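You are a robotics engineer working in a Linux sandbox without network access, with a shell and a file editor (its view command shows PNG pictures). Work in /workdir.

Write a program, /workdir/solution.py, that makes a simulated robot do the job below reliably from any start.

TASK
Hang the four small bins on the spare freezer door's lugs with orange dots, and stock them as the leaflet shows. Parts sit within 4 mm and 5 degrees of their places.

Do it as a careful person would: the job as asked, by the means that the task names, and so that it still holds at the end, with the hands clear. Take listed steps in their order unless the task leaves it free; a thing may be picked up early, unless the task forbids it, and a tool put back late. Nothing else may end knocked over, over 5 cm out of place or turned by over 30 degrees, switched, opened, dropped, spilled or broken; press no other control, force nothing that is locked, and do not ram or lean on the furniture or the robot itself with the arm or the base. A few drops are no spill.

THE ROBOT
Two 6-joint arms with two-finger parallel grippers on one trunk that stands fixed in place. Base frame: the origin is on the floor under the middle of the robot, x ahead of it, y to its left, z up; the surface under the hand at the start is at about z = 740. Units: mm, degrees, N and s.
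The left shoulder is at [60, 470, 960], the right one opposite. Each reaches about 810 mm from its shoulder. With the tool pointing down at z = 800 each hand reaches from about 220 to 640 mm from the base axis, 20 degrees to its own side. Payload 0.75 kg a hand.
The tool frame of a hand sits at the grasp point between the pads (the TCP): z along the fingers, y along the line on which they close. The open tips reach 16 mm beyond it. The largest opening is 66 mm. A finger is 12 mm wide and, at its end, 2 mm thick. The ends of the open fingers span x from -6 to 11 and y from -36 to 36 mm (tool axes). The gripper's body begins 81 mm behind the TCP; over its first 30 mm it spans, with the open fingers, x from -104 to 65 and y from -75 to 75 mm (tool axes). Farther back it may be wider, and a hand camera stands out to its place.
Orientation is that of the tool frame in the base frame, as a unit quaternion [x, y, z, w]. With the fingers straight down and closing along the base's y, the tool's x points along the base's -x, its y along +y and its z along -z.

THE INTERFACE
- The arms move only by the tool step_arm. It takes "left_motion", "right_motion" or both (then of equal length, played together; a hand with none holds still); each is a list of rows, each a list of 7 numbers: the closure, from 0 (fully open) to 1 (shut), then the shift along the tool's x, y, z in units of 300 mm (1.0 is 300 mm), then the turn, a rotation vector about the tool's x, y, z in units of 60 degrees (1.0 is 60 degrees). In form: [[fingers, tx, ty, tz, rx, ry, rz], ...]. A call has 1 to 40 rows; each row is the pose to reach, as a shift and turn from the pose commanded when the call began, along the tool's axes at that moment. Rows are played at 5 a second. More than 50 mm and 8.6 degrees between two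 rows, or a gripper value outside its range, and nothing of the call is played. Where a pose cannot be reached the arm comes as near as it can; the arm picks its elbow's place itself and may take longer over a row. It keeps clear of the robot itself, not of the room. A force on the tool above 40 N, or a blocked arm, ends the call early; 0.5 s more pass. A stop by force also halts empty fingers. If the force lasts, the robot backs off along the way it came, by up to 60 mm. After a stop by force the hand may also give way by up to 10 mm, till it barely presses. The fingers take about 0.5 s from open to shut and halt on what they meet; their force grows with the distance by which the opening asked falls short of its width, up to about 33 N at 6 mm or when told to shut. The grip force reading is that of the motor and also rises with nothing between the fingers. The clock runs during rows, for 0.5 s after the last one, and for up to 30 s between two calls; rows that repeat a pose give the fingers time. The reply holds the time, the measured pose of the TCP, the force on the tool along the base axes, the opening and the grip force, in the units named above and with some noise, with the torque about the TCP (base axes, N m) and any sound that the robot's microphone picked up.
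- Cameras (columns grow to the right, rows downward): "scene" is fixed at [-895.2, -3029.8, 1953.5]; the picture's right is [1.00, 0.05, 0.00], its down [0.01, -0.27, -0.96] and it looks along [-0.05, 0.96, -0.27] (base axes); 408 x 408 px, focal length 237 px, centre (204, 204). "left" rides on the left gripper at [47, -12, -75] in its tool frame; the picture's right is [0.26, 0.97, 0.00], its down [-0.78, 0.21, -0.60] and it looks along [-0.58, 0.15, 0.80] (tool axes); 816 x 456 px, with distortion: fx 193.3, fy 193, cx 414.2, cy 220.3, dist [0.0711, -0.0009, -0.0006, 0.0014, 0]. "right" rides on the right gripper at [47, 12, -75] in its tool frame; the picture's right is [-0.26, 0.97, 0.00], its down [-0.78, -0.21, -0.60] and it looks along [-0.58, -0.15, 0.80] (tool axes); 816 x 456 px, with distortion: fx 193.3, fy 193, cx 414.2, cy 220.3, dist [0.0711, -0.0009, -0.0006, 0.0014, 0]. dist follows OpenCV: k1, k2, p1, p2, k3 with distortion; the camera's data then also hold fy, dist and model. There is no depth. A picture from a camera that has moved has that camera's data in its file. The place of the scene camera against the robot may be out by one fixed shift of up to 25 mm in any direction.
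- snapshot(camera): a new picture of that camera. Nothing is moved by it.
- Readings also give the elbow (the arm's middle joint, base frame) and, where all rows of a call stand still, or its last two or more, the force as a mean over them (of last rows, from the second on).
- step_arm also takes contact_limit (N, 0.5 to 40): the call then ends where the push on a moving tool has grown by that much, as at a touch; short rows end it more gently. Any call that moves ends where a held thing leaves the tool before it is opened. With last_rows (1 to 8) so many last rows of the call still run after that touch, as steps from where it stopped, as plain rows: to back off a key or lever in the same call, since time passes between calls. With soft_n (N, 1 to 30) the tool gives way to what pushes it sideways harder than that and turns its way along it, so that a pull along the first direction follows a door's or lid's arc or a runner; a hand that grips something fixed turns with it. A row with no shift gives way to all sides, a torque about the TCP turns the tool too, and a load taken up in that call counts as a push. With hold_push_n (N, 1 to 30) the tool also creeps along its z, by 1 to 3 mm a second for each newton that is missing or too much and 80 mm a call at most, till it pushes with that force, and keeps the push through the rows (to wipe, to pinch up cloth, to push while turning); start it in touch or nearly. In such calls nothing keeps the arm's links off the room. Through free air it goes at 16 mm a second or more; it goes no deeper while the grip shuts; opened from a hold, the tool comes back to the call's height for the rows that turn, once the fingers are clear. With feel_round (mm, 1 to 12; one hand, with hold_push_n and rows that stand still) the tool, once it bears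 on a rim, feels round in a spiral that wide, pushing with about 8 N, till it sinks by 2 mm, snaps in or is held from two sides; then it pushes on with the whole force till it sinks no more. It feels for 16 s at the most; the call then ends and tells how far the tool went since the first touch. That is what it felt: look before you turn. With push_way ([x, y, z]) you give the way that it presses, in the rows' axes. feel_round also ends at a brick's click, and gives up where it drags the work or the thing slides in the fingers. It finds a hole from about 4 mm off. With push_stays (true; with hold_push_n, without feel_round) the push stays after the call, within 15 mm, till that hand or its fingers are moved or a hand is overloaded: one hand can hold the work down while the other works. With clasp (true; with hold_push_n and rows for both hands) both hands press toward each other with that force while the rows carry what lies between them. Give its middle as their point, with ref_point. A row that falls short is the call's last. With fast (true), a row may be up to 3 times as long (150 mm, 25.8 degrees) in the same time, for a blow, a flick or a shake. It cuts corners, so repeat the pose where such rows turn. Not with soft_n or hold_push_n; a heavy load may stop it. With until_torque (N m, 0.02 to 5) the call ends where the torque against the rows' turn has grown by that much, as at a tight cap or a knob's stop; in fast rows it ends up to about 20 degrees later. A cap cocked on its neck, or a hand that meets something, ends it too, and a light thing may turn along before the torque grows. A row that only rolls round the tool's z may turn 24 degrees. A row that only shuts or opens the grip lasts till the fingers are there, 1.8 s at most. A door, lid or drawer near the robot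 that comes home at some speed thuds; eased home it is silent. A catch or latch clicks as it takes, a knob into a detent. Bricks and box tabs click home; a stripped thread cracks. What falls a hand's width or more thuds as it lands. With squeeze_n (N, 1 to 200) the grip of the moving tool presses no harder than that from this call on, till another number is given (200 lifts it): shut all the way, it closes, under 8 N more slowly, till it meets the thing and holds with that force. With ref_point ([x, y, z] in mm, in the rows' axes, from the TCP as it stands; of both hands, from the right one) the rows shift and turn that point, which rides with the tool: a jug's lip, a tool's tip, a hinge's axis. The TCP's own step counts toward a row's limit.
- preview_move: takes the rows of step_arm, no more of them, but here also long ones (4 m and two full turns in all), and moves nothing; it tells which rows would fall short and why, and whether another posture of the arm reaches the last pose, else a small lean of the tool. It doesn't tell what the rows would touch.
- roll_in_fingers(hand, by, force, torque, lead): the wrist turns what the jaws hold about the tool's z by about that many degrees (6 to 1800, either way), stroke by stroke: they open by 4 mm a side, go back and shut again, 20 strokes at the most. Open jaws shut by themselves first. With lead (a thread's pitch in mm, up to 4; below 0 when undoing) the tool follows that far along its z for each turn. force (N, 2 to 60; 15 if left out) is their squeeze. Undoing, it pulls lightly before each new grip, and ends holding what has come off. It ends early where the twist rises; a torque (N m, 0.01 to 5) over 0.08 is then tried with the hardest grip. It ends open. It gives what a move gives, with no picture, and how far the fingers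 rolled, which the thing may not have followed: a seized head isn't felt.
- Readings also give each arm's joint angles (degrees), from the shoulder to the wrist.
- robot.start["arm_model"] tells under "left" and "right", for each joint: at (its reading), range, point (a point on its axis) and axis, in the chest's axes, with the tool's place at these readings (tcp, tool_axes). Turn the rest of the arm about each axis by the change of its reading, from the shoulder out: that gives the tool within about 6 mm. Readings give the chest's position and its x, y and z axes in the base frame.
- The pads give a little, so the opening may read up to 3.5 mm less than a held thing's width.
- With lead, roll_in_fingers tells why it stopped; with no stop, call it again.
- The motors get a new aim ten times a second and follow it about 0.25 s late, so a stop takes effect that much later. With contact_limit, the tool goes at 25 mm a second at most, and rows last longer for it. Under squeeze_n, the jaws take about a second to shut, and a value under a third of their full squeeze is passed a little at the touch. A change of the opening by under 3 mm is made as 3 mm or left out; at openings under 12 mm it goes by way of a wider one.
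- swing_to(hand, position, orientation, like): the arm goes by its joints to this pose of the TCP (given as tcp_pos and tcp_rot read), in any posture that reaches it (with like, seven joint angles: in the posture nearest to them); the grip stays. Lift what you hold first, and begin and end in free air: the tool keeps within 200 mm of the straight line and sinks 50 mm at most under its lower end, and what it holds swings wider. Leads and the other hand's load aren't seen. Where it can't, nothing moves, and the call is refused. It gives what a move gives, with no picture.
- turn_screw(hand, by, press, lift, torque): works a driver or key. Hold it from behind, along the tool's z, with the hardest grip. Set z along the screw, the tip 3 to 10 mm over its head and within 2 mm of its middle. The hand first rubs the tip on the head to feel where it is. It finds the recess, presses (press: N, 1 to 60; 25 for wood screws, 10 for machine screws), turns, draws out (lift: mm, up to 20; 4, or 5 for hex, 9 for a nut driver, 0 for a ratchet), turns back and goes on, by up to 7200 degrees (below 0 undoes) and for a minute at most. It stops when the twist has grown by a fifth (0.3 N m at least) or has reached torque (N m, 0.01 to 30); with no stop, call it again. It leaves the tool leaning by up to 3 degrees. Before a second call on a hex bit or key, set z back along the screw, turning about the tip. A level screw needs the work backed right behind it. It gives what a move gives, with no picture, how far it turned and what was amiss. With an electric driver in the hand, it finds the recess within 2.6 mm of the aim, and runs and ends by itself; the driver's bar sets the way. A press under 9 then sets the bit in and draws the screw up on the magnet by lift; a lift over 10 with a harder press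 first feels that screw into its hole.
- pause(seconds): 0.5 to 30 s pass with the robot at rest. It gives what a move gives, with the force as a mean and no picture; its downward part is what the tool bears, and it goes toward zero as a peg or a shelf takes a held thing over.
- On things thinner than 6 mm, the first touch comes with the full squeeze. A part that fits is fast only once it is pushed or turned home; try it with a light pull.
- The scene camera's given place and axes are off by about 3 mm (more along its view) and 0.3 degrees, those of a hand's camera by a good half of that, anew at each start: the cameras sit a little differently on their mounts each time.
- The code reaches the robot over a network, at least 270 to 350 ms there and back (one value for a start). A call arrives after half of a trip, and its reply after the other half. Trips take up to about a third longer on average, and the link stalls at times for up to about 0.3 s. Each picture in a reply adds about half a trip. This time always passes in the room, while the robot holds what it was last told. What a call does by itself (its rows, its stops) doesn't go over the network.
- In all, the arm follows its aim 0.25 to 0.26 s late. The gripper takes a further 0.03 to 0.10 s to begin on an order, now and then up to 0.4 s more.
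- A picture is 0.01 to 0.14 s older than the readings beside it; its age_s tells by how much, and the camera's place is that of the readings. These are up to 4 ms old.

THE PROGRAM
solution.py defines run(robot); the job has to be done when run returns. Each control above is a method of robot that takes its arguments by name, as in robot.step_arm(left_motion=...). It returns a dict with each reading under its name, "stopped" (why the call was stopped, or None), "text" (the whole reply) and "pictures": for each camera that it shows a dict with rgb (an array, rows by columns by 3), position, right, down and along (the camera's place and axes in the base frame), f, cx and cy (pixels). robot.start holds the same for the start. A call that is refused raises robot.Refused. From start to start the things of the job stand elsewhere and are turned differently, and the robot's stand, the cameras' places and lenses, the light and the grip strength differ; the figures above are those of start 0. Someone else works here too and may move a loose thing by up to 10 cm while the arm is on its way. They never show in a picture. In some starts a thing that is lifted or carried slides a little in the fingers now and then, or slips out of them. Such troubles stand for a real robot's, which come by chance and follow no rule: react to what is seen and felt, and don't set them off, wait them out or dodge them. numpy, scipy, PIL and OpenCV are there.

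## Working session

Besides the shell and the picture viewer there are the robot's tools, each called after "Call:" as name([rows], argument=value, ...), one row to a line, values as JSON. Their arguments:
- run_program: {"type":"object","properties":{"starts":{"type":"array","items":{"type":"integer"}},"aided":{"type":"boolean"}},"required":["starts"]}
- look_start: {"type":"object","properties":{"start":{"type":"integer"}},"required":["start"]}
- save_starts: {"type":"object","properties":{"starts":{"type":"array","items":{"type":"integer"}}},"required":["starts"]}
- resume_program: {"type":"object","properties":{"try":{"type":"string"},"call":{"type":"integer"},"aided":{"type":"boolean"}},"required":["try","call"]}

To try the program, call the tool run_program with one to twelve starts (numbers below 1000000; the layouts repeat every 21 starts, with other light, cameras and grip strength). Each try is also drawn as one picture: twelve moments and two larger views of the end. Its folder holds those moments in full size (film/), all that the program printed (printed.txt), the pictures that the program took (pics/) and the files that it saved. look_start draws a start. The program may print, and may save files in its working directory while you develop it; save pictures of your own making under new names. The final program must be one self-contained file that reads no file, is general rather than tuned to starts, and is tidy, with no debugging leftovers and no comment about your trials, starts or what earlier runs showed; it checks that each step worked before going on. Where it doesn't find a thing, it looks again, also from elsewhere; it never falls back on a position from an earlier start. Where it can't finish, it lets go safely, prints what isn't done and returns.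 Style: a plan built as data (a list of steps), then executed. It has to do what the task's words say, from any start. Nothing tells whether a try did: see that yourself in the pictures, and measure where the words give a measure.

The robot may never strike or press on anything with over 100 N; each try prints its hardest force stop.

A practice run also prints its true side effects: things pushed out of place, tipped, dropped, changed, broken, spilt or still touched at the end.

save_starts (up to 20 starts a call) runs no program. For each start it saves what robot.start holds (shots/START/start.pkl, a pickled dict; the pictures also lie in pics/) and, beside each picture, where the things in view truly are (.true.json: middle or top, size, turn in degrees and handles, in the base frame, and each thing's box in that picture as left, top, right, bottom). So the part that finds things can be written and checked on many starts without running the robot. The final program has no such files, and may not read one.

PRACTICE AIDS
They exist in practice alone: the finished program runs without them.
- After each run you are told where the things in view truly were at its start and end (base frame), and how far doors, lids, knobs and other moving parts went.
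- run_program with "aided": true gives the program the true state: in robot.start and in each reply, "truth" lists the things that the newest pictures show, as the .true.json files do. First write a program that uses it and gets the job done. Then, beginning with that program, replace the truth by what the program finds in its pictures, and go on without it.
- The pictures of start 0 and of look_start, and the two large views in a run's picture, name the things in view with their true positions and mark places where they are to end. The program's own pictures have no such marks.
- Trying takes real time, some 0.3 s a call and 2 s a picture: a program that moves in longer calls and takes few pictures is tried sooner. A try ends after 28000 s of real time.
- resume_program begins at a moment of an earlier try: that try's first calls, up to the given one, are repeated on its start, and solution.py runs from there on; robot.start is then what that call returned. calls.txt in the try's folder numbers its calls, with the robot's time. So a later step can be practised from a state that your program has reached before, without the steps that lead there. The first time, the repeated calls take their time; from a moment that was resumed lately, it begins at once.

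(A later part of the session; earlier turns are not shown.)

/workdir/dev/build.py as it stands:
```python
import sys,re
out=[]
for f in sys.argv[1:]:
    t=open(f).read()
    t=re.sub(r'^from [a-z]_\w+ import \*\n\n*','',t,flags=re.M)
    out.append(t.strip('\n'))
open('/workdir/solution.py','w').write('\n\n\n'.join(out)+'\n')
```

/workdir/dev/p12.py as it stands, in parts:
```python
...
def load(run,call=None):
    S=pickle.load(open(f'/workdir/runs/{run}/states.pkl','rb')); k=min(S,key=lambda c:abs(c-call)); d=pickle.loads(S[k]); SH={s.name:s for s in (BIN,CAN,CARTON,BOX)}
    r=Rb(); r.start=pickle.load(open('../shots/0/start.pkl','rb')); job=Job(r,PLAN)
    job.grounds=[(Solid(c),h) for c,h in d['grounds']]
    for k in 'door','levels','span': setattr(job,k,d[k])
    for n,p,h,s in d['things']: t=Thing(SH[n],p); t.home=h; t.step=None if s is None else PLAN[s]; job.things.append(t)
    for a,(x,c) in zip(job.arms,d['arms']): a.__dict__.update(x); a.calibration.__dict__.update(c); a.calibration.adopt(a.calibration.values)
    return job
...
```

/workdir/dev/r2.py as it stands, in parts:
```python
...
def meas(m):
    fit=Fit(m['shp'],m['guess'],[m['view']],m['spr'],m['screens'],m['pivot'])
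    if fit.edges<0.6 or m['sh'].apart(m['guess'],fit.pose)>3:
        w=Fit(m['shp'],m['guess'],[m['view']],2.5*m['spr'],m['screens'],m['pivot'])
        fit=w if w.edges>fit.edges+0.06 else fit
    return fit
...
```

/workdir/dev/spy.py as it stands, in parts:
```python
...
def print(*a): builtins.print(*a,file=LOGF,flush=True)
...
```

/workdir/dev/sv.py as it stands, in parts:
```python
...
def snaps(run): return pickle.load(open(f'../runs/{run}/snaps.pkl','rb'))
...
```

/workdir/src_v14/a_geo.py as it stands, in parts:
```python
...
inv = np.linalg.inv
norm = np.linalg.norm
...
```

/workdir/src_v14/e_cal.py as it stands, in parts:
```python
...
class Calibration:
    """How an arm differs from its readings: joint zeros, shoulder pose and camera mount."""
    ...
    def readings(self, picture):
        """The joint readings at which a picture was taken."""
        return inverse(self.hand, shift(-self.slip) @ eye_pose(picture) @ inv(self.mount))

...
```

```bash
cd /workdir/runs; for d in 046* 047* 049* 054*; do [ -f $d/log.txt ] || continue; awk '/stand the box/{f=1} f' $d/log.txt | grep -A6 ' down true' | grep -E ' down true| check true' | tail -2 | sed 's/err.*j3/j3/; s/err.*op/op/; s/  */ /g' | tr '\n' ' ' | sed "s/^/$d/"; echo; done | grep true | sort -k8 | cut -c1-170
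```

```text
054_start49 down true[ 615. 222. 1027.] yaw0 tilt13/7 j3 50  552 check true[ 618. 222. 1024.] yaw0 tilt2/1 op65.0 d9.3 
049_start40 down true[ 616. 221. 1028.] yaw0 tilt13/7 j3 51  552 check true[ 620. 222. 1024.] yaw1 tilt2/1 op65.1 d7.9 
047_start31 down true[ 616. 274. 1027.] yaw0 tilt13/7 j3 52  607 check true[ 620. 274. 1024.] yaw0 tilt2/1 op64.7 d8.6 
047_start28 down true[ 615. 223. 1028.] yaw0 tilt13/8 j3 50  587 check true[ 616. 223. 1024.] yaw0 tilt2/1 op65.2 d12.8 
046_start19 down true[ 615. 222. 1029.] yaw0 tilt13/8 j3 51  520 check true[ 624. 222. 1025.] yaw0 tilt2/1 op65.0 d3.9 
049_start39 down true[ 616. 221. 1027.] yaw0 tilt13/8 j3 52  721 check true[ 627. 221. 1025.] yaw0 tilt2/1 op64.4 d1.4 
049_start35 down true[ 615. 223. 1027.] yaw0 tilt13/8 j3 53  555 check true[ 618. 223. 1024.] yaw-1 tilt2/1 op64.6 d10.1 
054_start52 down true[ 616. 274. 1027.] yaw0 tilt13/8 j3 53  635 check true[ 627. 274. 1025.] yaw0 tilt2/1 op65.4 d1.6 
054_start18 down true[ 614. 222. 1027.] yaw0 tilt13/8 j3 54  644 check true[ 617. 222. 1024.] yaw-1 tilt2/1 op64.7 d10.4 
049_start37 down true[ 617. 222. 1027.] yaw0 tilt13/8 j3 55  555 check true[ 627. 222. 1025.] yaw0 tilt2/1 op64.5 d1.1 
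054_start22 down true[ 615. 224. 1028.] yaw0 tilt14/10 j3 42  821 check true[ 626. 224. 1025.] yaw0 tilt2/1 op65.2 d4.0 
049_start43 down true[ 615. 221. 1031.] yaw-1 tilt14/10 j3 43  643 check true[ 622. 222. 1024.] yaw1 tilt2/1 op64.7 d5.9 
054_start20 down true[ 617. 222. 1029.] yaw0 tilt14/11 j3 49  637 check true[ 628. 223. 1026.] yaw-1 tilt2/4 op64.6 d1.5 
049_start33 down true[ 615. 221. 1028.] yaw0 tilt14/8 j3 36  771 check true[ 620. 221. 1024.] yaw0 tilt2/1 op64.6 d10.2 
049_start32 down true[ 618. 221. 1028.] yaw0 tilt14/8 j3 41  576 check true[ 619. 221. 1024.] yaw0 tilt2/1 op65.3 d8.7 
047_start22 down true[ 616. 223. 1028.] yaw0 tilt14/8 j3 44  562 check true[ 618. 223. 1024.] yaw0 tilt2/1 op64.4 d9.8 
047_start29 down true[ 615. 225. 1027.] yaw-1 tilt14/8 j3 47  632 check true[ 629. 224. 1025.] yaw-1 tilt2/2 op65.2 d2.9 
054_start25 down true[ 615. 223. 1028.] yaw-1 tilt14/8 j3 49  603 check true[ 627. 223. 1025.] yaw-1 tilt2/1 op64.5 d2.7 
047_start26 down true[ 617. 223. 1031.] yaw0 tilt14/8 j3 50  590 check true[ 627. 224. 1025.] yaw1 tilt2/1 op65.3 d3.6 
049_start47 down true[ 616. 224. 1028.] yaw-1 tilt14/8 j3 51  680 check true[ 629. 224. 1025.] yaw0 tilt2/1 op64.8 d0.6 
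049_start34 down true[ 617. 222. 1028.] yaw0 tilt14/8 j3 53  650 check true[ 628. 222. 1025.] yaw0 tilt2/1 op64.8 d1.1 
054_start24 down true[ 617. 224. 1027.] yaw0 tilt14/8 j3 53  678 check true[ 622. 225. 1024.] yaw0 tilt2/1 op65.3 d7.1 
046_start18 down true[ 617. 222. 1028.] yaw0 tilt14/8 j3 55  648 check true[ 628. 222. 1025.] yaw0 tilt2/1 op64.7 d2.3 
049_start45 down true[ 618. 222. 1027.] yaw0 tilt14/8 j3 56  500 check true[ 631. 222. 1025.] yaw0 tilt2/2 op64.9 d2.1 
047_start38 down true[ 617. 222. 1028.] yaw0 tilt14/8 j3 56  718 check true[ 632. 222. 1025.] yaw0 tilt2/2 op65.0 d3.8 
049_start46 down true[ 614. 218. 1033.] yaw0 tilt14/9 j3 48  608 check true[ 625. 218. 1025.] yaw2 tilt2/1 op62.5 d5.2 
054_start50 down true[ 616. 224. 1028.] yaw-1 tilt14/9 j3 54  701 check true[ 627. 224. 1025.] yaw-1 tilt2/1 op64.7 d2.7 
046_start6 down true[ 618. 220. 1028.] yaw0 tilt15/8 j3 51  531 check true[ 630. 221. 1025.] yaw0 tilt2/2 op65.0 d2.0 
047_start21 down true[ 616. 221. 1033.] yaw-1 tilt15/9 j3 38  678 check true[ 626. 220. 1025.] yaw3 tilt2/1 op62.0 d4.6 
047_start23 down true[ 617. 222. 1027.] yaw0 tilt15/9 j3 43  834 check true[ 629. 222. 1025.] yaw0 tilt2/1 op65.0 d1.8 
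046_start13 down true[ 616. 223. 1031.] yaw0 tilt18/10 j3 42  646 check true[ 635. 223. 1025.] yaw0 tilt2/2 op64.4 d3.2 
046_start2 down true[ 622. 221. 1029.] yaw0 tilt18/10 j3 50  618 check true[ 642. 222. 1025.] yaw0 tilt0/0 op65.3 d13.6 
047_start30 down true[ 616. 221. 1030.] yaw0 tilt19/11 j3 45  673 check true[ 636. 221. 1025.] yaw0 tilt2/2 op65.3 d5.3 
047_start25 down true[ 616. 220. 1031.] yaw0 tilt19/11 j3 48  708 check true[ 635. 221. 1025.] yaw0 tilt2/2 op65.2 d3.3 
047_start27 562 check true[ 627. 222. 1025.] yaw0 tilt2/1 op64.7 d3.1  575 check true[ 627. 222. 1025.] yaw0 tilt2/1 op66.0 d0.4 
049_start36 603 check true[ 625. 224. 1025.] yaw0 tilt2/1 op65.0 d2.9  618 check true[ 627. 224. 1025.] yaw0 tilt2/1 op65.5 d0.5 
```

```bash
cd /workdir/dev; cat > tf.py <<'E'
import sys,glob,pickle,numpy as np,collections,os
np.set_printoptions(suppress=True,precision=0,linewidth=200)
D=collections.defaultdict(list); rows=[]
for d in sorted(glob.glob('/workdir/runs/04[79]*')+glob.glob('/workdir/runs/054*')):
    if not os.path.exists(d+'/meas.pkl'): continue
    M=pickle.load(open(d+'/meas.pkl','rb')); S={s['n']:s for s in pickle.load(open(d+'/snaps.pkl','rb'))[1]}
    k=0
    for m in M:
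        s=S.get(m['n'])
        if m['tag']!='set_down': k=0; continue
        f=np.array(s['prev'][m['hand']+'_wrist_force']); j=s['prev'][m['hand']+'_joint angles'][3]
        D[m['shape'],k%2,j<36].append(f); k+=1
for k,v in sorted(D.items()): v=np.array(v); print(k,len(v),np.percentile(np.linalg.norm(v,axis=1),[10,50,75,90,99,100]),'x',np.percentile(v[:,0],[0,10,50,90,100]))
E
python3 tf.py; cd ../runs; for r in 047_start30 047_start25 049_start46; do echo == $r; awk '/stand the box/{f=1} f' $r/log.txt | grep -E 'set_down|settle|down|open|check' | sed 's/err.*dyaw/dyaw/; s/ e0.*op/ op/; s/  */ /g' | cut -c1-130 | head -24; done
```

```text
('box', 0, False) 64 [ 5.  8. 13. 15. 27. 27.] x [-21. -11.   0.  10.  14.]
('box', 1, False) 61 [ 3.  7.  9. 14. 23. 25.] x [-20. -10.   1.   8.  15.]
('box', 1, True) 3 [ 4.  7.  9. 10. 10. 10.] x [2. 3. 6. 8. 8.]
('can', 0, False) 136 [ 3.  5.  7. 10. 15. 15.] x [-8. -4.  1.  8. 13.]
('can', 1, False) 136 [ 2.  4.  6.  9. 14. 15.] x [-8. -3.  2.  8. 12.]
('carton', 0, False) 35 [ 4.  9. 12. 16. 17. 18.] x [-12.  -7.   3.  10.  14.]
('carton', 0, True) 120 [ 4. 10. 15. 17. 22. 22.] x [-17.  -9.   3.  13.  18.]
('carton', 1, False) 9 [ 5.  8. 14. 20. 21. 21.] x [-4. -3.  6. 16. 16.]
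('carton', 1, True) 143 [ 4. 12. 18. 21. 24. 26.] x [-18. -15.   1.  15.  21.]
== 047_start30
 settle 0 tries miss 1.8 [1.4 0.9 1.8] bias [-0. 0.1 -0.2 0.2 -0. -0.1]
 settle 0 tries miss 1.6 [-0.6 -0.2 -3.1] bias [-0.1 -0.1 -0.2 0. 0.2 -0. ]
 settle 6 tries miss 3.4 [-2.1 -2.6 1.3] bias [-0.8 0.2 -0.3 -0.1 -0.5 -0.1]
 610 set_down true[ 614. 218. 1039.] yaw0 tilt17/10 dyaw-0.4 tilt16.7 op43.9 d0.9
 settle 6 tries miss 5.4 [-1.1 -3.7 0.2] bias [-0.9 0.6 -0.4 -0.1 -0.6 0. ]
 620 set_down true[ 618. 217. 1031.] yaw0 tilt16/10 dyaw0.2 tilt16.4 op43.5 d1.3
 settle 6 tries miss 3.3 [-0.3 -2.6 -0.3] bias [-0.9 0. -0.6 -0.1 -0.3 0.3]
 628 set_down true[ 619. 218. 1036.] yaw0 tilt19/14 dyaw0.7 tilt19.7 op43.4 d4.0
 settle 6 tries miss 1.5 [1.2 1.1 1.3] bias [-0.6 0.1 -0.8 0.1 0.1 -0. ]
 638 set_down true[ 618. 230. 1029.] yaw0 tilt19/10 dyaw0.3 tilt20.6 op43.4 d0.7
 settle 6 tries miss 8.5 [ 2.7 5.2 -6.4] bias [ 0.9 -0.2 -0.9 0.1 0. -0.3]
 646 set_down true[ 618. 229. 1030.] yaw1 tilt19/11 dyaw-0.1 tilt20.6 op43.4 d1.1
 settle 6 tries miss 8.2 [-3.5 -7.2 2.9] bias [ 0. -0.2 -0.7 -0.1 0.4 0. ]
 656 set_down true[ 615. 227. 1031.] yaw0 tilt19/11 dyaw-0.0 tilt20.4 op43.4 d0.9
 settle 5 tries miss 0.7 [-0.3 -1.8 -0.9] bias [-0.2 0.1 -0.9 0.1 0.5 0. ]
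 663 set_down true[ 616. 222. 1036.] yaw0 tilt21/11 dyaw0.3 tilt21.8 op43.4 d0.3
 668 set_down true[ 616. 221. 1030.] yaw0 tilt19/11 dyaw0.1 tilt20.7 op43.4 d0.3
 down true[ 616. 221. 1030.] yaw0 tilt19/11 dyaw0.1 tilt20.7 j3 45
 open true[ 621. 221. 1028.] yaw0 tilt13/8 dyaw0.1 tilt20.8 j3 45
 673 check true[ 636. 221. 1025.] yaw0 tilt2/2 dyaw0.1 tilt1.6 op65.3 d5.3
 settle 4 tries miss 0.9 [-0.4 0.4 0.8] bias [-0. 0.1 -0.7 0.1 0.7 0. ]
 692 check true[ 627. 223. 1025.] yaw0 tilt2/1 dyaw0.5 tilt0.8 op66.0 d3.7
== 047_start25
 659 set_down true[ 614. 221. 1040.] yaw0 tilt15/10 dyaw0.3 tilt15.5 op44.2 d0.3
 settle 6 tries miss 2.8 [-0.7 -2.8 -0.7] bias [-0.6 -0.3 0.8 -0.2 -0.5 -0.3]
 669 set_down true[ 614. 219. 1034.] yaw0 tilt16/9 dyaw-0.3 tilt15.8 op44.0 d1.6
 settle 6 tries miss 3.0 [-1.6 -1. -3. ] bias [-0.9 -0.7 0.4 -0.2 -0.9 -0.4]
 677 set_down true[ 616. 221. 1035.] yaw0 tilt18/12 dyaw-0.1 tilt18.4 op43.3 d3.6
 settle 6 tries miss 3.4 [3.5 0.7 3. ] bias [-0.8 -0.4 0.7 -0.3 -0.9 -0.3]
 687 set_down true[ 620. 228. 1032.] yaw1 tilt20/10 dyaw-0.7 tilt20.8 op43.3 d0.5
 settle 4 tries miss 0.9 [ 0.2 0.4 -1. ] bias [-0.4 -0.7 0.8 -0.1 -0.7 -0.5]
 693 set_down true[ 616. 222. 1038.] yaw0 tilt20/11 dyaw-0.5 tilt20.6 op43.3 d0.2
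 settle 6 tries miss 1.3 [-0.6 2.1 1.1] bias [-0.3 -0.5 0.8 -0.1 -0.5 -0.3]
 703 set_down true[ 616. 220. 1031.] yaw0 tilt19/12 dyaw-0.3 tilt19.9 op43.3 d0.7
 down true[ 616. 220. 1031.] yaw0 tilt19/11 dyaw-0.3 tilt19.9 j3 48
 open true[ 622. 221. 1028.] yaw0 tilt13/8 dyaw-0.2 tilt20.0 j3 48
 708 check true[ 635. 221. 1025.] yaw0 tilt2/2 dyaw-0.0 tilt1.7 op65.2 d3.3
 settle 6 tries miss 2.4 [-0.1 -0.1 -3.3] bias [-0. -0.3 0.8 -0. -0.3 0.1]
 729 check true[ 627. 223. 1025.] yaw0 tilt2/1 dyaw-0.4 tilt2.9 op65.9 d1.8
== 049_start46
 546 set_down true[ 615. 222. 1035.] yaw1 tilt15/10 dyaw-0.3 tilt15.2 op45.6 d0.3
 settle 5 tries miss 0.7 [ 1.9 -0.5 -0.7] bias [ 0.2 0. 0.1 -0.1 -0.4 0. ]
 555 set_down true[ 615. 221. 1028.] yaw0 tilt13/8 dyaw0.2 tilt13.7 op45.5 d0.4
 558 set_down true[ 615. 223. 1036.] yaw0 tilt14/9 dyaw0.0 tilt14.2 op45.6 d0.3
 564 set_down true[ 615. 224. 1027.] yaw0 tilt13/8 dyaw0.1 tilt13.0 op45.5 d0.6
 566 set_down true[ 615. 221. 1034.] yaw0 tilt14/9 dyaw-0.4 tilt14.8 op45.5 d0.7
 572 set_down true[ 614. 223. 1027.] yaw0 tilt12/8 dyaw0.1 tilt12.6 op45.1 d1.1
 575 set_down true[ 615. 223. 1036.] yaw0 tilt15/9 dyaw-0.2 tilt15.5 op45.0 d1.3
 settle 4 tries miss 0.6 [-0.2 0.4 0.8] bias [ 0.1 0.2 -0. -0.2 -0.1 0.2]
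 583 set_down true[ 613. 221. 1034.] yaw0 tilt13/9 dyaw-0.2 tilt13.0 op44.8 d0.7
 585 set_down true[ 615. 223. 1038.] yaw0 tilt14/9 dyaw0.3 tilt14.5 op44.8 d0.3
 settle 6 tries miss 1.5 [-0.6 -0.2 0.6] bias [ 0.2 0.2 0.1 -0.2 -0.5 -0.2]
 595 set_down true[ 614. 219. 1031.] yaw-1 tilt13/8 dyaw0.3 tilt13.7 op44.8 d0.3
 597 set_down true[ 616. 221. 1034.] yaw0 tilt14/9 dyaw-0.1 tilt14.4 op44.8 d0.1
 603 set_down true[ 614. 218. 1033.] yaw0 tilt14/9 dyaw-0.2 tilt13.9 op44.5 d0.8
 down true[ 614. 218. 1033.] yaw0 tilt14/9 dyaw-0.2 tilt13.9 j3 48
 open true[ 625. 218. 1025.] yaw2 tilt2/1 dyaw-2.5 tilt13.4 j3 48
 608 check true[ 625. 218. 1025.] yaw2 tilt2/1 dyaw0.0 tilt1.5 op62.5 d5.2
 settle 6 tries miss 1.1 [-0.8 -0.1 1.2] bias [ 0.2 0.2 0.3 -0.2 -0.4 0.2]
 631 check true[ 626. 225. 1025.] yaw3 tilt2/1 dyaw-0.3 tilt1.0 op66.0 d4.4
 settle 6 tries miss 2.4 [-0.4 -1.5 -2.8] bias [ 0.2 0.1 0.1 0. -0.2 0.2]
 652 check true[ 631. 221. 1025.] yaw2 tilt2/2 dyaw0.2 tilt1.0 op65.6 d4.0
 settle 6 tries miss 0.5 [ 0.2 -0. 0.4] bias [ 0.2 0.2 -0. -0.1 0.2 0.2]
 672 check true[ 625. 224. 1025.] yaw3 tilt2/1 dyaw-0.2 tilt1.4 op65.6 d4.1
```

```bash
cd /workdir/dev; cat > tg.py <<'E'
from un import *
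import re
rows=[]
for d in sorted(glob.glob('/workdir/runs/04[679]*')+glob.glob('/workdir/runs/054*')):
    if not os.path.exists(d+'/meas.pkl'): continue
    M=pickle.load(open(d+'/meas.pkl','rb'))
    def tool(m):
        c=Calibration.__new__(Calibration); c.__dict__.update(m['cal']); c.placed={}
        return c.tool(c.readings(m['pic']))
    for i,m in enumerate(M):
        if m['shape']=='box' and m['tag']=='carry' and M[i-1]['tag']=='pick' and m['hand']=='left':
            a=M[i-2]; g0=inv(a['pose'])@tool(a); gl=inv(M[i-1]['guess'])@tool(M[i-1]); g1=inv(M[i-1]['pose'])@tool(M[i-1]); g=inv(m['pose'])@tool(m)
            ck=lambda g: np.degrees(np.arctan2(abs(g[2,1]),abs(g[0,1])))
            rows.append((np.sign(g[1,0]),ck(g),f"{d[-11:]} roll{np.sign(g[1,0]):.0f} lean{np.degrees(np.arcsin(-g[1,2])):.0f} at-grip{gl[:3,3]} lifted{g1[:3,3]} cock{ck(g1):.1f} carried{g[:3,3]} cock{ck(g):.1f} op{M[i-1]['opening']} {m['opening']}"))
for r in sorted(rows): print(r[2])
E
python3 tg.py
```

```text
047_start30 roll-1 lean25 at-grip[-3.3  4.9 95.6] lifted[ -1.2   3.9 100.4] cock10.2 carried[ -0.2   2.7 100.2] cock4.7 op43.9 43.9
047_start25 roll-1 lean25 at-grip[-2.   5.1 98.1] lifted[ -1.5   4.2 101.8] cock6.0 carried[ -1.3   4.  101.8] cock5.9 op44.2 44.2
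054_start25 roll-1 lean25 at-grip[-2.8  5.5 98.5] lifted[ -1.5   5.7 101.4] cock7.6 carried[ -1.2   6.  101.1] cock7.1 op44.7 44.7
054_start49 roll-1 lean25 at-grip[-1.6  5.  98.9] lifted[ -2.3   4.3 100.9] cock9.5 carried[ -2.1   4.4 100.7] cock9.2 op45.2 45.2
049_start46 roll-1 lean26 at-grip[-2.9  5.6 97.7] lifted[-2.7  5.  98.6] cock11.9 carried[-2.   5.6 99. ] cock9.6 op46.1 45.6
049_start40 roll-1 lean24 at-grip[-3.1  6.  97.4] lifted[-2.7  5.6 97.8] cock10.6 carried[-2.4  6.1 97.4] cock10.9 op46.0 46.0
046_start19 roll-1 lean26 at-grip[-2.5  4.5 99.3] lifted[ -2.5   3.6 100.6] cock11.5 carried[ -2.4   4.3 101.1] cock11.4 op46.0 46.0
049_start36 roll-1 lean26 at-grip[ -3.2   4.8 102.3] lifted[ -2.8   4.1 102.5] cock12.8 carried[ -2.7   5.3 102.6] cock13.4 op45.2 45.2
046_start13 roll1 lean28 at-grip[ -3.1   0.2 101.3] lifted[ -1.8   0.5 103.6] cock8.6 carried[ -1.4   1.6 105.6] cock5.7 op44.7 43.9
047_start21 roll1 lean28 at-grip[ -2.8  -1.4 101.9] lifted[ -2.3  -0.3 102.4] cock12.5 carried[ -1.2  -0.7 105.9] cock7.3 op45.9 44.3
047_start23 roll1 lean27 at-grip[ -3.5  -0.3 101. ] lifted[ -2.4  -0.  102.3] cock10.7 carried[ -2.3   0.3 104.1] cock7.9 op45.4 44.2
049_start43 roll1 lean30 at-grip[ -2.7  -0.5 103. ] lifted[ -2.7   0.2 103.4] cock12.6 carried[ -2.    2.4 108.4] cock8.0 op45.2 43.9
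054_start22 roll1 lean28 at-grip[ -2.1  -0.6 101.2] lifted[ -1.6  -0.9 104.2] cock8.4 carried[ -1.8   0.3 104.3] cock8.4 op44.4 44.4
049_start32 roll1 lean27 at-grip[ -3.4  -1.1 101.4] lifted[ -2.   -1.6 103.5] cock9.4 carried[ -2.   -1.  103.5] cock9.2 op44.4 44.6
047_start22 roll1 lean28 at-grip[ -3.4  -0.8 102. ] lifted[ -2.2  -0.1 103.9] cock9.8 carried[ -2.3   0.9 103.9] cock9.9 op44.4 44.4
047_start29 roll1 lean27 at-grip[ -3.   -0.1 104.4] lifted[ -3.   -0.6 104.6] cock13.1 carried[ -2.3  -0.1 106.1] cock10.1 op45.4 44.3
049_start39 roll1 lean27 at-grip[ -2.1   0.  102.1] lifted[ -2.2  -0.9 104.4] cock10.0 carried[ -2.   -0.8 104.2] cock10.2 op44.6 44.8
047_start38 roll1 lean28 at-grip[ -3.3  -0.5 102.8] lifted[ -2.7   0.1 104.1] cock11.7 carried[ -2.3  -0.2 104.3] cock10.6 op45.1 45.1
049_start33 roll1 lean18 at-grip[ -2.5  -3.6 101.5] lifted[ -1.9  -2.8 102.1] cock10.9 carried[ -2.   -1.8 102.2] cock10.7 op45.0 45.1
047_start28 roll1 lean22 at-grip[-3.8 -1.  99.7] lifted[ -2.1  -0.1 100.3] cock11.4 carried[ -1.8  -0.2 100.2] cock11.0 op46.2 46.2
054_start24 roll1 lean28 at-grip[ -1.1  -1.9 102.9] lifted[ -2.5  -1.7 103.3] cock11.7 carried[ -2.5  -1.1 103.3] cock11.7 op45.4 45.4
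047_start31 roll1 lean18 at-grip[ -2.8  -3.9 101.4] lifted[ -2.2  -3.7 101.9] cock11.3 carried[ -2.4  -2.8 102.1] cock11.8 op45.8 45.8
054_start18 roll1 lean27 at-grip[ -3.7   1.2 101.2] lifted[ -2.5   1.2 101.5] cock11.3 carried[ -2.8   1.7 101.3] cock12.1 op45.8 45.8
/046_start2 roll1 lean27 at-grip[ -2.8  -0.5 101.8] lifted[ -3.    0.1 103. ] cock13.0 carried[ -2.6  -0.2 103. ] cock12.3 op45.5 45.5
047_start27 roll1 lean27 at-grip[ -2.9  -1.  101.7] lifted[ -2.5  -1.5 102.6] cock12.4 carried[ -2.5  -1.  102.6] cock12.3 op45.8 45.8
054_start52 roll1 lean19 at-grip[ -2.7  -3.5 102.2] lifted[ -2.3  -3.4 102.7] cock11.9 carried[ -2.6  -2.5 102.9] cock12.3 op45.4 45.4
049_start35 roll1 lean28 at-grip[ -2.8  -0.6 101.8] lifted[ -2.   -0.2 101.7] cock12.1 carried[ -2.2   0.2 101.5] cock12.5 op45.8 45.8
/046_start6 roll1 lean27 at-grip[ -3.    0.6 102.1] lifted[ -2.6   0.7 103.7] cock12.5 carried[ -2.6   1.6 103.6] cock12.5 op45.2 45.2
047_start23 roll1 lean18 at-grip[ -2.4  -4.4 101.1] lifted[ -2.6  -4.  102. ] cock12.2 carried[ -2.9  -2.7 102.3] cock12.5 op45.6 45.6
054_start50 roll1 lean27 at-grip[ -2.5   0.1 102.8] lifted[ -2.4   0.3 103.1] cock12.5 carried[ -2.4   0.6 102.9] cock12.6 op45.5 45.5
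046_start18 roll1 lean28 at-grip[ -3.3  -0.8 102.5] lifted[ -2.8  -0.6 103.1] cock11.6 carried[ -3.    0.2 102.7] cock12.7 op45.8 45.8
047_start26 roll1 lean27 at-grip[ -3.1  -0.9 102.5] lifted[ -3.1  -0.1 103.2] cock12.8 carried[ -3.6   0.  103.6] cock12.8 op45.4 45.4
049_start45 roll1 lean27 at-grip[ -2.6  -0.3 100.3] lifted[ -2.3  -0.5 100.9] cock12.5 carried[ -2.5   0.2 100.8] cock12.9 op45.9 45.9
049_start47 roll1 lean28 at-grip[ -2.5  -0.6 102. ] lifted[ -2.3  -0.5 102.2] cock12.4 carried[ -2.5   0.2 102. ] cock13.0 op45.8 45.8
049_start34 roll1 lean27 at-grip[ -3.2   0.2 101.5] lifted[ -2.8  -0.  101.7] cock12.0 carried[ -3.1   0.6 101.4] cock13.0 op45.6 45.6
054_start20 roll1 lean28 at-grip[ -2.7  -0.5 101.3] lifted[ -2.1  -0.2 101.4] cock12.4 carried[ -2.3   0.7 101.2] cock13.0 op45.8 45.8
049_start37 roll1 lean27 at-grip[ -2.9  -0.6 101.7] lifted[ -2.9  -1.  102.6] cock13.2 carried[ -3.5  -0.9 103. ] cock13.3 op45.6 45.6
```

```bash
cd /workdir/dev; ls -t | head -40 | tr '\n' ' '; cat base.py full.py mk.sh; ls /workdir/runs/051_start49 /workdir/runs/053_start49; tail -25 /workdir/runs/051_start49/solution.py
```

```text
tg.py tf.py t59.pkl t59b.py t59.py t55.pkl t55.py t54.py t53.py t52.py t51.pkl t51.py spy.py st5.py st4.py t50.py st3.py st2.py st1.py u2.py u1.py un.py mont.py p19.py p18.py p17.py r5.pkl r5.py r4.pkl r4.py r3.py fin.py r2.pkl r2.py r1.py p16.py p15.py p14.py p13.py q9.py import pickle,time
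np.set_printoptions(suppress=True,precision=1,linewidth=170)
def known(robot):
    arms={h:Arm(robot,h) for h in ('left','right')}
    for s in (0,2,3,6,10,12,15,19):
        st,cv=pickle.load(open('/workdir/dev/calv.pkl','rb'))[s]
        if np.allclose(st,robot.start['left_tcp_pos'],atol=1.0):
            for h,a in arms.items(): a.calibration.adopt(cv[h][0]); a.calibration.white=cv[h][1]
            return arms,shift(626,166 if s==10 else 116,740),s
    raise SystemExit('unknown start')
NAMES={'small door bin':BIN,'peach nectar can':CAN,'lemon ice carton':CARTON,'freeze pop box':BOX}
def true_things(truth):
    out=[]
    for t in truth or []:
        if t['name'] in NAMES:
            sh=NAMES[t['name']]; th=Thing(sh,shift(t['centre'])@turn('z',t['yaw']+90)@shift(0,0,-sh.size[2]/2)); th.raw=t; out.append(th)
    return out
def peek(robot,a,shape,near,tag=''):
    sn=robot.snapshot(camera=a.hand); LOG.append((tag,a.hand,a.opening,sn['pictures'][a.hand],sn['truth']))
    ts=[t for t in true_things(sn['truth']) if t.shape is shape]
    if not ts: print(tag,'unseen'); return None
    t=min(ts,key=lambda t:norm(t.pose[:3,3]-near[:3,3])); r=t.raw
    print(tag,r['centre'],r['yaw'],r['tilt'],{k:v for k,v in r.items() if k not in('name','centre','yaw','tilt','size','foot_top_z')},'want',apply(near,shape.middle[:3,3]),'open',a.opening); return t
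LOG=[]
def cocked(shape,al,be,off,flip,extra=8):
    d,w,H=shape.size; h=d*np.tan(np.radians(al))+extra; op=d*np.cos(np.radians(al))+h*np.sin(np.radians(al))
    R=turn('y',180-al)@turn('x',be)@turn('z',flip); c=turn('y',-al)[:3,0]
    return shift(np.array([-d/2,off,H-h])+c*op/2-16*R[:3,2])@R,op
DOOR=DOOR_BODY+DOOR_PARTS
real_run=run
def run(robot):
    spy=Spy(robot); instrument(spy)
    try: real_run(spy)
    except Exception: builtins.print(traceback.format_exc()[-300:]); print(traceback.format_exc())
    print('end t',spy.t,'door',None if spy.job.door is None else spy.job.door[:3,3],spy.job.levels.tolist(),[round(spy.job.error(s)[0],1) for s in PLAN]); dump(spy)
#!/bin/bash
cd /workdir/src; python3 ../dev/build.py $(ls [a-y]_*.py) $(for f in "$@"; do echo ../dev/$f; done); python3 -c "import ast;ast.parse(open('/workdir/solution.py').read())"
/workdir/runs/051_start49:
calls.txt
film
film.png
log.txt
meas.pkl
pics
printed.txt
snaps.pkl
solution.py
states.pkl

/workdir/runs/053_start49:
calls.txt
film
film.png
pics
printed.txt
solution.py
start.pkl
    pickle.dump(MEAS,open('meas.pkl','wb')); pickle.dump(STATES,open('states.pkl','wb'))
    pickle.dump((dict(spy.r.start,pictures={h:packpic(p) for h,p in spy.r.start['pictures'].items()}),SNAPS),open('snaps.pkl','wb'))
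def known_job(robot):
    spy=Spy(robot); instrument(spy); job=Job(spy,PLAN); arms,job.door,s=known(spy); job.arms=list(arms.values()); spy.job=job; job.levels=np.array([[0,4],[1,5]])
    job.things=true_things(robot.start['truth']); ys=np.concatenate([apply(t.pose,t.shape.skin)[:,1] for t in job.things]); job.span=ys.min(),ys.max(); job.sure=True; job.note_grounds()
    return spy,job
_e0=Arm.easiest
_d0=Arm.draw
def _draw(self,move,press,pull):
    a=apply(self.tool,TIPS); n=self.robot.n; _d0(self,move,press,pull); print('   draw',move,f'press{press:.0f} calls{self.robot.n-n} made',apply(self.tool,TIPS)-a)
Arm.draw=_draw
def _easy(self,runs,costs,solids,opening,least,*a):
    import sys
    r=_e0(self,runs,costs,solids,opening,least,*a)
    if opening==0 and r[1] is not None: print('  shove',self.hand,f'v{r[0]:.1f} cost{costs[r[1]]:.1f} z',runs[r[1],0,:3,2].round(2),'x',runs[r[1],0,:3,0].round(1),'stroke',runs[r[1],1,:3,3]-runs[r[1],0,:3,3])
    return r
Arm.easiest=_easy


real_run=run
def run(robot):
    spy=Spy(robot); instrument(spy)
    try: real_run(spy)
    except Exception: builtins.print(traceback.format_exc()[-300:]); print(traceback.format_exc())
    print('end t',spy.t,'door',None if spy.job.door is None else spy.job.door[:3,3],spy.job.levels.tolist(),[round(spy.job.error(s)[0],1) for s in PLAN]); dump(spy)
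```

```bash
cd /workdir/dev; cat fin.py; python3 fin.py 054; python3 fin.py 049;  python3 fin.py 047
```

```text
# final true places from the last snapshots that showed each thing on the door
import sys,glob,pickle,numpy as np
np.set_printoptions(suppress=True,precision=1,linewidth=200)
N={'small door bin':'bin','peach nectar can':'can','lemon ice carton':'carton','freeze pop box':'box'}
for run in sorted(r for a in sys.argv[1:] for r in glob.glob(f'../runs/{a}*')):
    st,S=pickle.load(open(run+'/snaps.pkl','rb'))
    dy=[x['centre'][1] for s in S for x in s['truth'] or [] if x['name']=='spare freezer door'][0]-116
    T=[('bin',223.5,822),('bin',8.5,867),('can',280.5,845),('can',223.5,845),('can',166.5,845),('carton',50.5,887),('carton',-33.5,887),('bin',223.5,1002),('bin',8.5,1047),('box',223.5,1025)]
    got={}
    for s in S:
        for x in s['truth'] or []:
            c=np.array(x['centre'])-[0,dy,0] if x['name'] in N else None
            for k,(n,y,z) in enumerate(T):
                if c is not None and N[x['name']]==n and abs(c[0]-628)<15 and abs(c[1]-y)<15 and abs(c[2]-z)<6: got[k]=c-[628.4 if n!='bin' else 627.5,y,z]
    out=[]
    for k,(n,y,z) in enumerate(T):
        if k not in got: out.append('  --  '); continue
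        e=got[k][:2]
        if n=='bin': out.append(f'[{e[0]:+.0f} {e[1]:+.1f}]'); continue
        b=got[{'can':0,'carton':1,'box':7}[n]][:2]
        r=e+[1.8,0]-b*[0,1]
        out.append(f'({e[0]:+.1f} {e[1]:+.1f} a{np.hypot(*e):.1f} r{np.hypot(*r):.1f})')
    print(run.split('start')[1].rjust(3),*out)
 18 [-0 -0.5] [-0 -1.5] (-2.4 -1.5 a2.8 r1.2) (-0.4 +0.5 a0.6 r1.7) (-1.4 -0.5 a1.5 r0.4) (-0.4 -0.5 a0.6 r1.7) (-0.4 +0.5 a0.6 r2.4) [-0 -2.5] [+0 +1.5] (-0.4 -1.5 a1.6 r1.7)
 20 [-0 -0.5] [-0 -1.5] (-1.4 +0.5 a1.5 r1.1) (-1.4 -0.5 a1.5 r0.4) (-1.4 +0.5 a1.5 r1.1) (-0.4 -1.5 a1.6 r1.4) (+1.6 +0.5 a1.7 r3.9) [-0 -2.5] [-0 +1.5] (-0.4 -0.5 a0.6 r2.4)
 22 [-0 -0.5] [-0 +1.5] (+0.6 -1.5 a1.6 r2.6) (-0.4 +0.5 a0.6 r1.7) (-2.4 +1.5 a2.8 r2.1) (-1.4 +2.5 a2.9 r1.1) (-0.4 +0.5 a0.6 r1.7) [-0 -1.5] [+0 -0.5] (-2.4 +0.5 a2.5 r2.1)
 24 [-0 -0.5] [-0 -1.5] (-1.4 -0.5 a1.5 r0.4) (-1.4 +0.5 a1.5 r1.1) (-0.4 -0.5 a0.6 r1.4) (-1.4 -1.5 a2.1 r0.4) (-1.4 -0.5 a1.5 r1.1) [-0 -1.5] [+0 +0.5] (+0.6 +1.5 a1.6 r3.8)
 25 [-0 -0.5] [-0 -0.5] (+0.6 -0.5 a0.8 r2.4) (+0.6 -0.5 a0.8 r2.4) (-0.4 +0.5 a0.6 r1.7) (-0.4 -0.5 a0.6 r1.4) (-1.4 +0.5 a1.5 r1.1) [-0 -1.5] [+0 +1.5] (-1.4 -0.5 a1.5 r1.1)
 49 [-0 -2.5] [-0 -1.5] (-4.4 -2.5 a5.1 r2.6) (-1.4 -1.5 a2.1 r1.1) (-1.4 -2.5 a2.9 r0.4) (-1.4 +2.5 a2.9 r4.0) (+1.6 -1.5 a2.2 r3.4) [-0 -1.5] [+0 -0.5] (-2.4 -0.5 a2.5 r1.2)
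 50 [-0 -1.5] [-0 -1.5] (-2.4 -2.5 a3.5 r1.2) (-1.4 -1.5 a2.1 r0.4) (-0.4 -1.5 a1.6 r1.4) (-0.4 -1.5 a1.6 r1.4) (+0.6 -1.5 a1.6 r2.4) [-0 -1.5] [-0 -0.5] (-1.4 +0.5 a1.5 r2.0)
 52 [-0 +0.5] [-0 -1.5] (-2.4 +1.5 a2.8 r1.2) (-0.4 +0.5 a0.6 r1.4) (-2.4 +0.5 a2.5 r0.6) (-0.4 -2.5 a2.5 r1.7) (-0.4 -0.5 a0.6 r1.7) [-0 +0.5] [-0 -1.5] (-1.4 +0.5 a1.5 r0.4)
 32 [+2 -0.5] [+0 -0.5] (+1.6 -0.5 a1.7 r3.4) (+1.6 -0.5 a1.7 r3.4) (+2.6 +0.5 a2.6 r4.5) (+0.6 +0.5 a0.8 r2.6) (-0.4 -1.5 a1.6 r1.7) [+2 +0.5] [+0 +0.5] (+0.6 -2.5 a2.6 r3.8)
 33 [-0 +0.5] [-0 -1.5] (-1.4 +0.5 a1.5 r0.4) (-0.4 -0.5 a0.6 r1.7) (-3.4 +0.5 a3.4 r1.6) (+0.6 +0.5 a0.8 r3.1) (-1.4 +2.5 a2.9 r4.0) [-0 -2.5] [-0 +0.5] (-0.4 -2.5 a2.5 r1.4)
 34 [-0 -0.5] [-0 -1.5] (-1.4 -1.5 a2.1 r1.1) (+0.6 -1.5 a1.6 r2.6) (-2.4 -0.5 a2.5 r0.6) (-1.4 +1.5 a2.1 r3.0) (+1.6 -0.5 a1.7 r3.5) [-0 -1.5] [+0 -1.5] (-0.4 -1.5 a1.6 r1.4)
 35 [-0 -2.5] [-0 -1.5] (-1.4 -2.5 a2.9 r0.4) (-0.4 -2.5 a2.5 r1.4) (-2.4 +0.5 a2.5 r3.1) (-0.4 +0.5 a0.6 r2.4) (+1.6 +0.5 a1.7 r3.9) [-0 -0.5] [-0 -0.5] (-1.4 -0.5 a1.5 r0.4)
 36 [-0 +0.5] [-0 -0.5] (+0.6 -0.5 a0.8 r2.6) (-3.4 +1.5 a3.7 r1.9) (-2.4 -0.5 a2.5 r1.2) (-1.4 +0.5 a1.5 r1.1) (+0.6 +0.5 a0.8 r2.6) [-0 -1.5] [-0 -0.5] (-1.4 +0.5 a1.5 r2.0)
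 37 [-0 +0.5] [-0 -1.5] (+0.6 +1.5 a1.6 r2.6) (-0.4 -0.5 a0.6 r1.7) (-2.4 +1.5 a2.8 r1.2) (-0.4 +0.5 a0.6 r2.4) (-1.4 -0.5 a1.5 r1.1) [-0 -1.5] [+0 -0.5] (-1.4 -1.5 a2.1 r0.4)
 39 [-0 -1.5] [-0 -1.5] (-0.4 -0.5 a0.6 r1.7) (-1.4 -0.5 a1.5 r1.1) (-0.4 -0.5 a0.6 r1.7) (-0.4 -0.5 a0.6 r1.7) (+0.6 +0.5 a0.8 r3.1) [-0 -1.5] [+0 +0.5] (-1.4 -2.5 a2.9 r1.1)
 40 [-0 -1.5] [-0 -1.5] (-1.4 -0.5 a1.5 r1.1) (-0.4 -0.5 a0.6 r1.7) (+0.6 -2.5 a2.6 r2.6) (-0.4 -0.5 a0.6 r1.7) (-0.4 -0.5 a0.6 r1.7) [-0 -2.5] [-0 -0.5] (-0.4 -1.5 a1.6 r1.7)
 43 [+0 +0.5] [+0 -1.5] (+0.6 +0.5 a0.8 r2.4) (-0.4 -0.5 a0.6 r1.7) (-2.4 +1.5 a2.8 r1.2) (-1.4 +0.5 a1.5 r2.0) (-0.4 +1.5 a1.6 r3.3) [+0 -1.5] [+0 -0.5] (+0.6 -0.5 a0.8 r2.6)
 45 [-0 +0.5] [-0 -1.5] (-0.4 +0.5 a0.6 r1.4) (-0.4 -0.5 a0.6 r1.7) (-0.4 +1.5 a1.6 r1.7) (+0.6 -0.5 a0.8 r2.6) (+0.6 -0.5 a0.8 r2.6) [-0 -2.5] [+0 -0.5] (+2.6 -1.5 a3.0 r4.5)
 46 [+0 -1.5] [+0 -0.5] (-0.4 -2.5 a2.5 r1.7) (-0.4 -2.5 a2.5 r1.7) (+0.6 +0.5 a0.8 r3.1) (-1.4 -0.5 a1.5 r0.4) (-1.4 -2.5 a2.9 r2.0) [+0 -1.5] [+0 -0.5] (-0.4 +0.5 a0.6 r2.4)
 47 [-0 -1.5] [-0 -0.5] (-1.4 -1.5 a2.1 r0.4) (-1.4 -0.5 a1.5 r1.1) (-2.4 -0.5 a2.5 r1.2) (-0.4 +0.5 a0.6 r1.7) (-0.4 -1.5 a1.6 r1.7) [-0 -0.5] [-0 -0.5] (+0.6 +0.5 a0.8 r2.6)
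 21 [+0 -1.5] [+0 -0.5] (-0.4 -1.5 a1.6 r1.4) (+1.6 -2.5 a3.0 r3.5) (-0.4 -2.5 a2.5 r1.7) (-1.4 +0.5 a1.5 r1.1) (+0.6 -1.5 a1.6 r2.6) [+2 -1.5] [+0 -0.5] (+1.6 -2.5 a3.0 r3.5)
 22 [-0 -1.5] [-0 -1.5] (-1.4 -2.5 a2.9 r1.1) (-1.4 -0.5 a1.5 r1.1) (-0.4 -1.5 a1.6 r1.4) (-1.4 +1.5 a2.1 r3.0) (+7.6 +2.5 a8.0 r10.2) [-0 -2.5] [+0 +0.5] (-2.4 -2.5 a3.5 r0.6)
 23 [+2 +0.5] [+0 -0.5] (-0.4 -0.5 a0.6 r1.7) (+1.6 +0.5 a1.7 r3.4) (-0.4 +0.5 a0.6 r1.4) (-1.4 +1.5 a2.1 r2.0) (-0.4 +0.5 a0.6 r1.7) [+2 -0.5] [+0 -0.5] (+0.6 -1.5 a1.6 r2.6)
 24 [-0 -0.5] [-0 -0.5] (-0.4 +0.5 a0.6 r1.7) (-0.4 +1.5 a1.6 r2.4) (-0.4 -1.5 a1.6 r1.7) (-2.4 +1.5 a2.8 r2.1) (-4.4 +1.5 a4.6 r3.3) [+0 -2.5]   --     --  
 25 [+2 -1.5] [+0 -0.5] (+0.6 -1.5 a1.6 r2.4) (+1.6 -1.5 a2.2 r3.4) (+0.6 -0.5 a0.8 r2.6) (-2.4 +0.5 a2.5 r1.2) (+0.6 +3.5 a3.6 r4.7) [+2 +0.5] [+0 +1.5] (-1.4 -0.5 a1.5 r1.1)
 26 [-0 -1.5] [-0 -1.5] (-1.4 -0.5 a1.5 r1.1) (-2.4 +0.5 a2.5 r2.1) (-1.4 -1.5 a2.1 r0.4) (-0.4 -0.5 a0.6 r1.7) (-1.4 -2.5 a2.9 r1.1) [-0 -2.5] [+0 +0.5] (+0.6 -2.5 a2.6 r2.4)
 27 [-0 -1.5] [-0 -1.5] (+0.6 -2.5 a2.6 r2.6) (+0.6 -0.5 a0.8 r2.6) (+0.6 -1.5 a1.6 r2.4) (-2.4 +0.5 a2.5 r2.1) (-1.4 -1.5 a2.1 r0.4) [-0 -2.5] [-0 -1.5] (-1.4 -1.5 a2.1 r1.1)
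 28 [-0 -2.5] [-0 -0.5] (-1.4 -3.5 a3.8 r1.1) (+0.6 -1.5 a1.6 r2.6) (-1.4 -1.5 a2.1 r1.1) (-0.4 -0.5 a0.6 r1.4) (-0.4 +1.5 a1.6 r2.4) [-0 -2.5] [-0 +0.5] (-2.4 -0.5 a2.5 r2.1)
 29 [-0 -2.5] [-0 -1.5] (-2.4 -2.5 a3.5 r0.6) (-1.4 -1.5 a2.1 r1.1) (-2.4 -0.5 a2.5 r2.1) (-1.4 +1.5 a2.1 r3.0) (-0.4 +1.5 a1.6 r3.3) [-0 -0.5] [-0 -0.5] (+0.6 -0.5 a0.8 r2.4)
 30 [+0 +0.5] [+0 -0.5] (-1.4 -0.5 a1.5 r1.1) (-0.4 +0.5 a0.6 r1.4) (-3.4 +0.5 a3.4 r1.6) (-1.4 +1.5 a2.1 r2.0) (+0.6 +0.5 a0.8 r2.6) [+0 -1.5] [+0 -0.5] (-1.4 -0.5 a1.5 r1.1)
 31 [-0 -1.5] [-0 -1.5] (-2.4 -0.5 a2.5 r1.2) (-0.4 -1.5 a1.6 r1.4) (-0.4 -1.5 a1.6 r1.4) (-1.4 -1.5 a2.1 r0.4) (-1.4 +0.5 a1.5 r2.0) [-0 -1.5] [+0 -1.5] (+0.6 -2.5 a2.6 r2.6)
 38 [-0 -2.5] [-0 -1.5] (-2.4 -3.5 a4.2 r1.2) (-1.4 -2.5 a2.9 r0.4) (-0.4 -0.5 a0.6 r2.4) (-1.4 +0.5 a1.5 r2.0) (-2.4 +1.5 a2.8 r3.1) [-0 -2.5] [-0 -0.5] (-2.4 -0.5 a2.5 r2.1)
```

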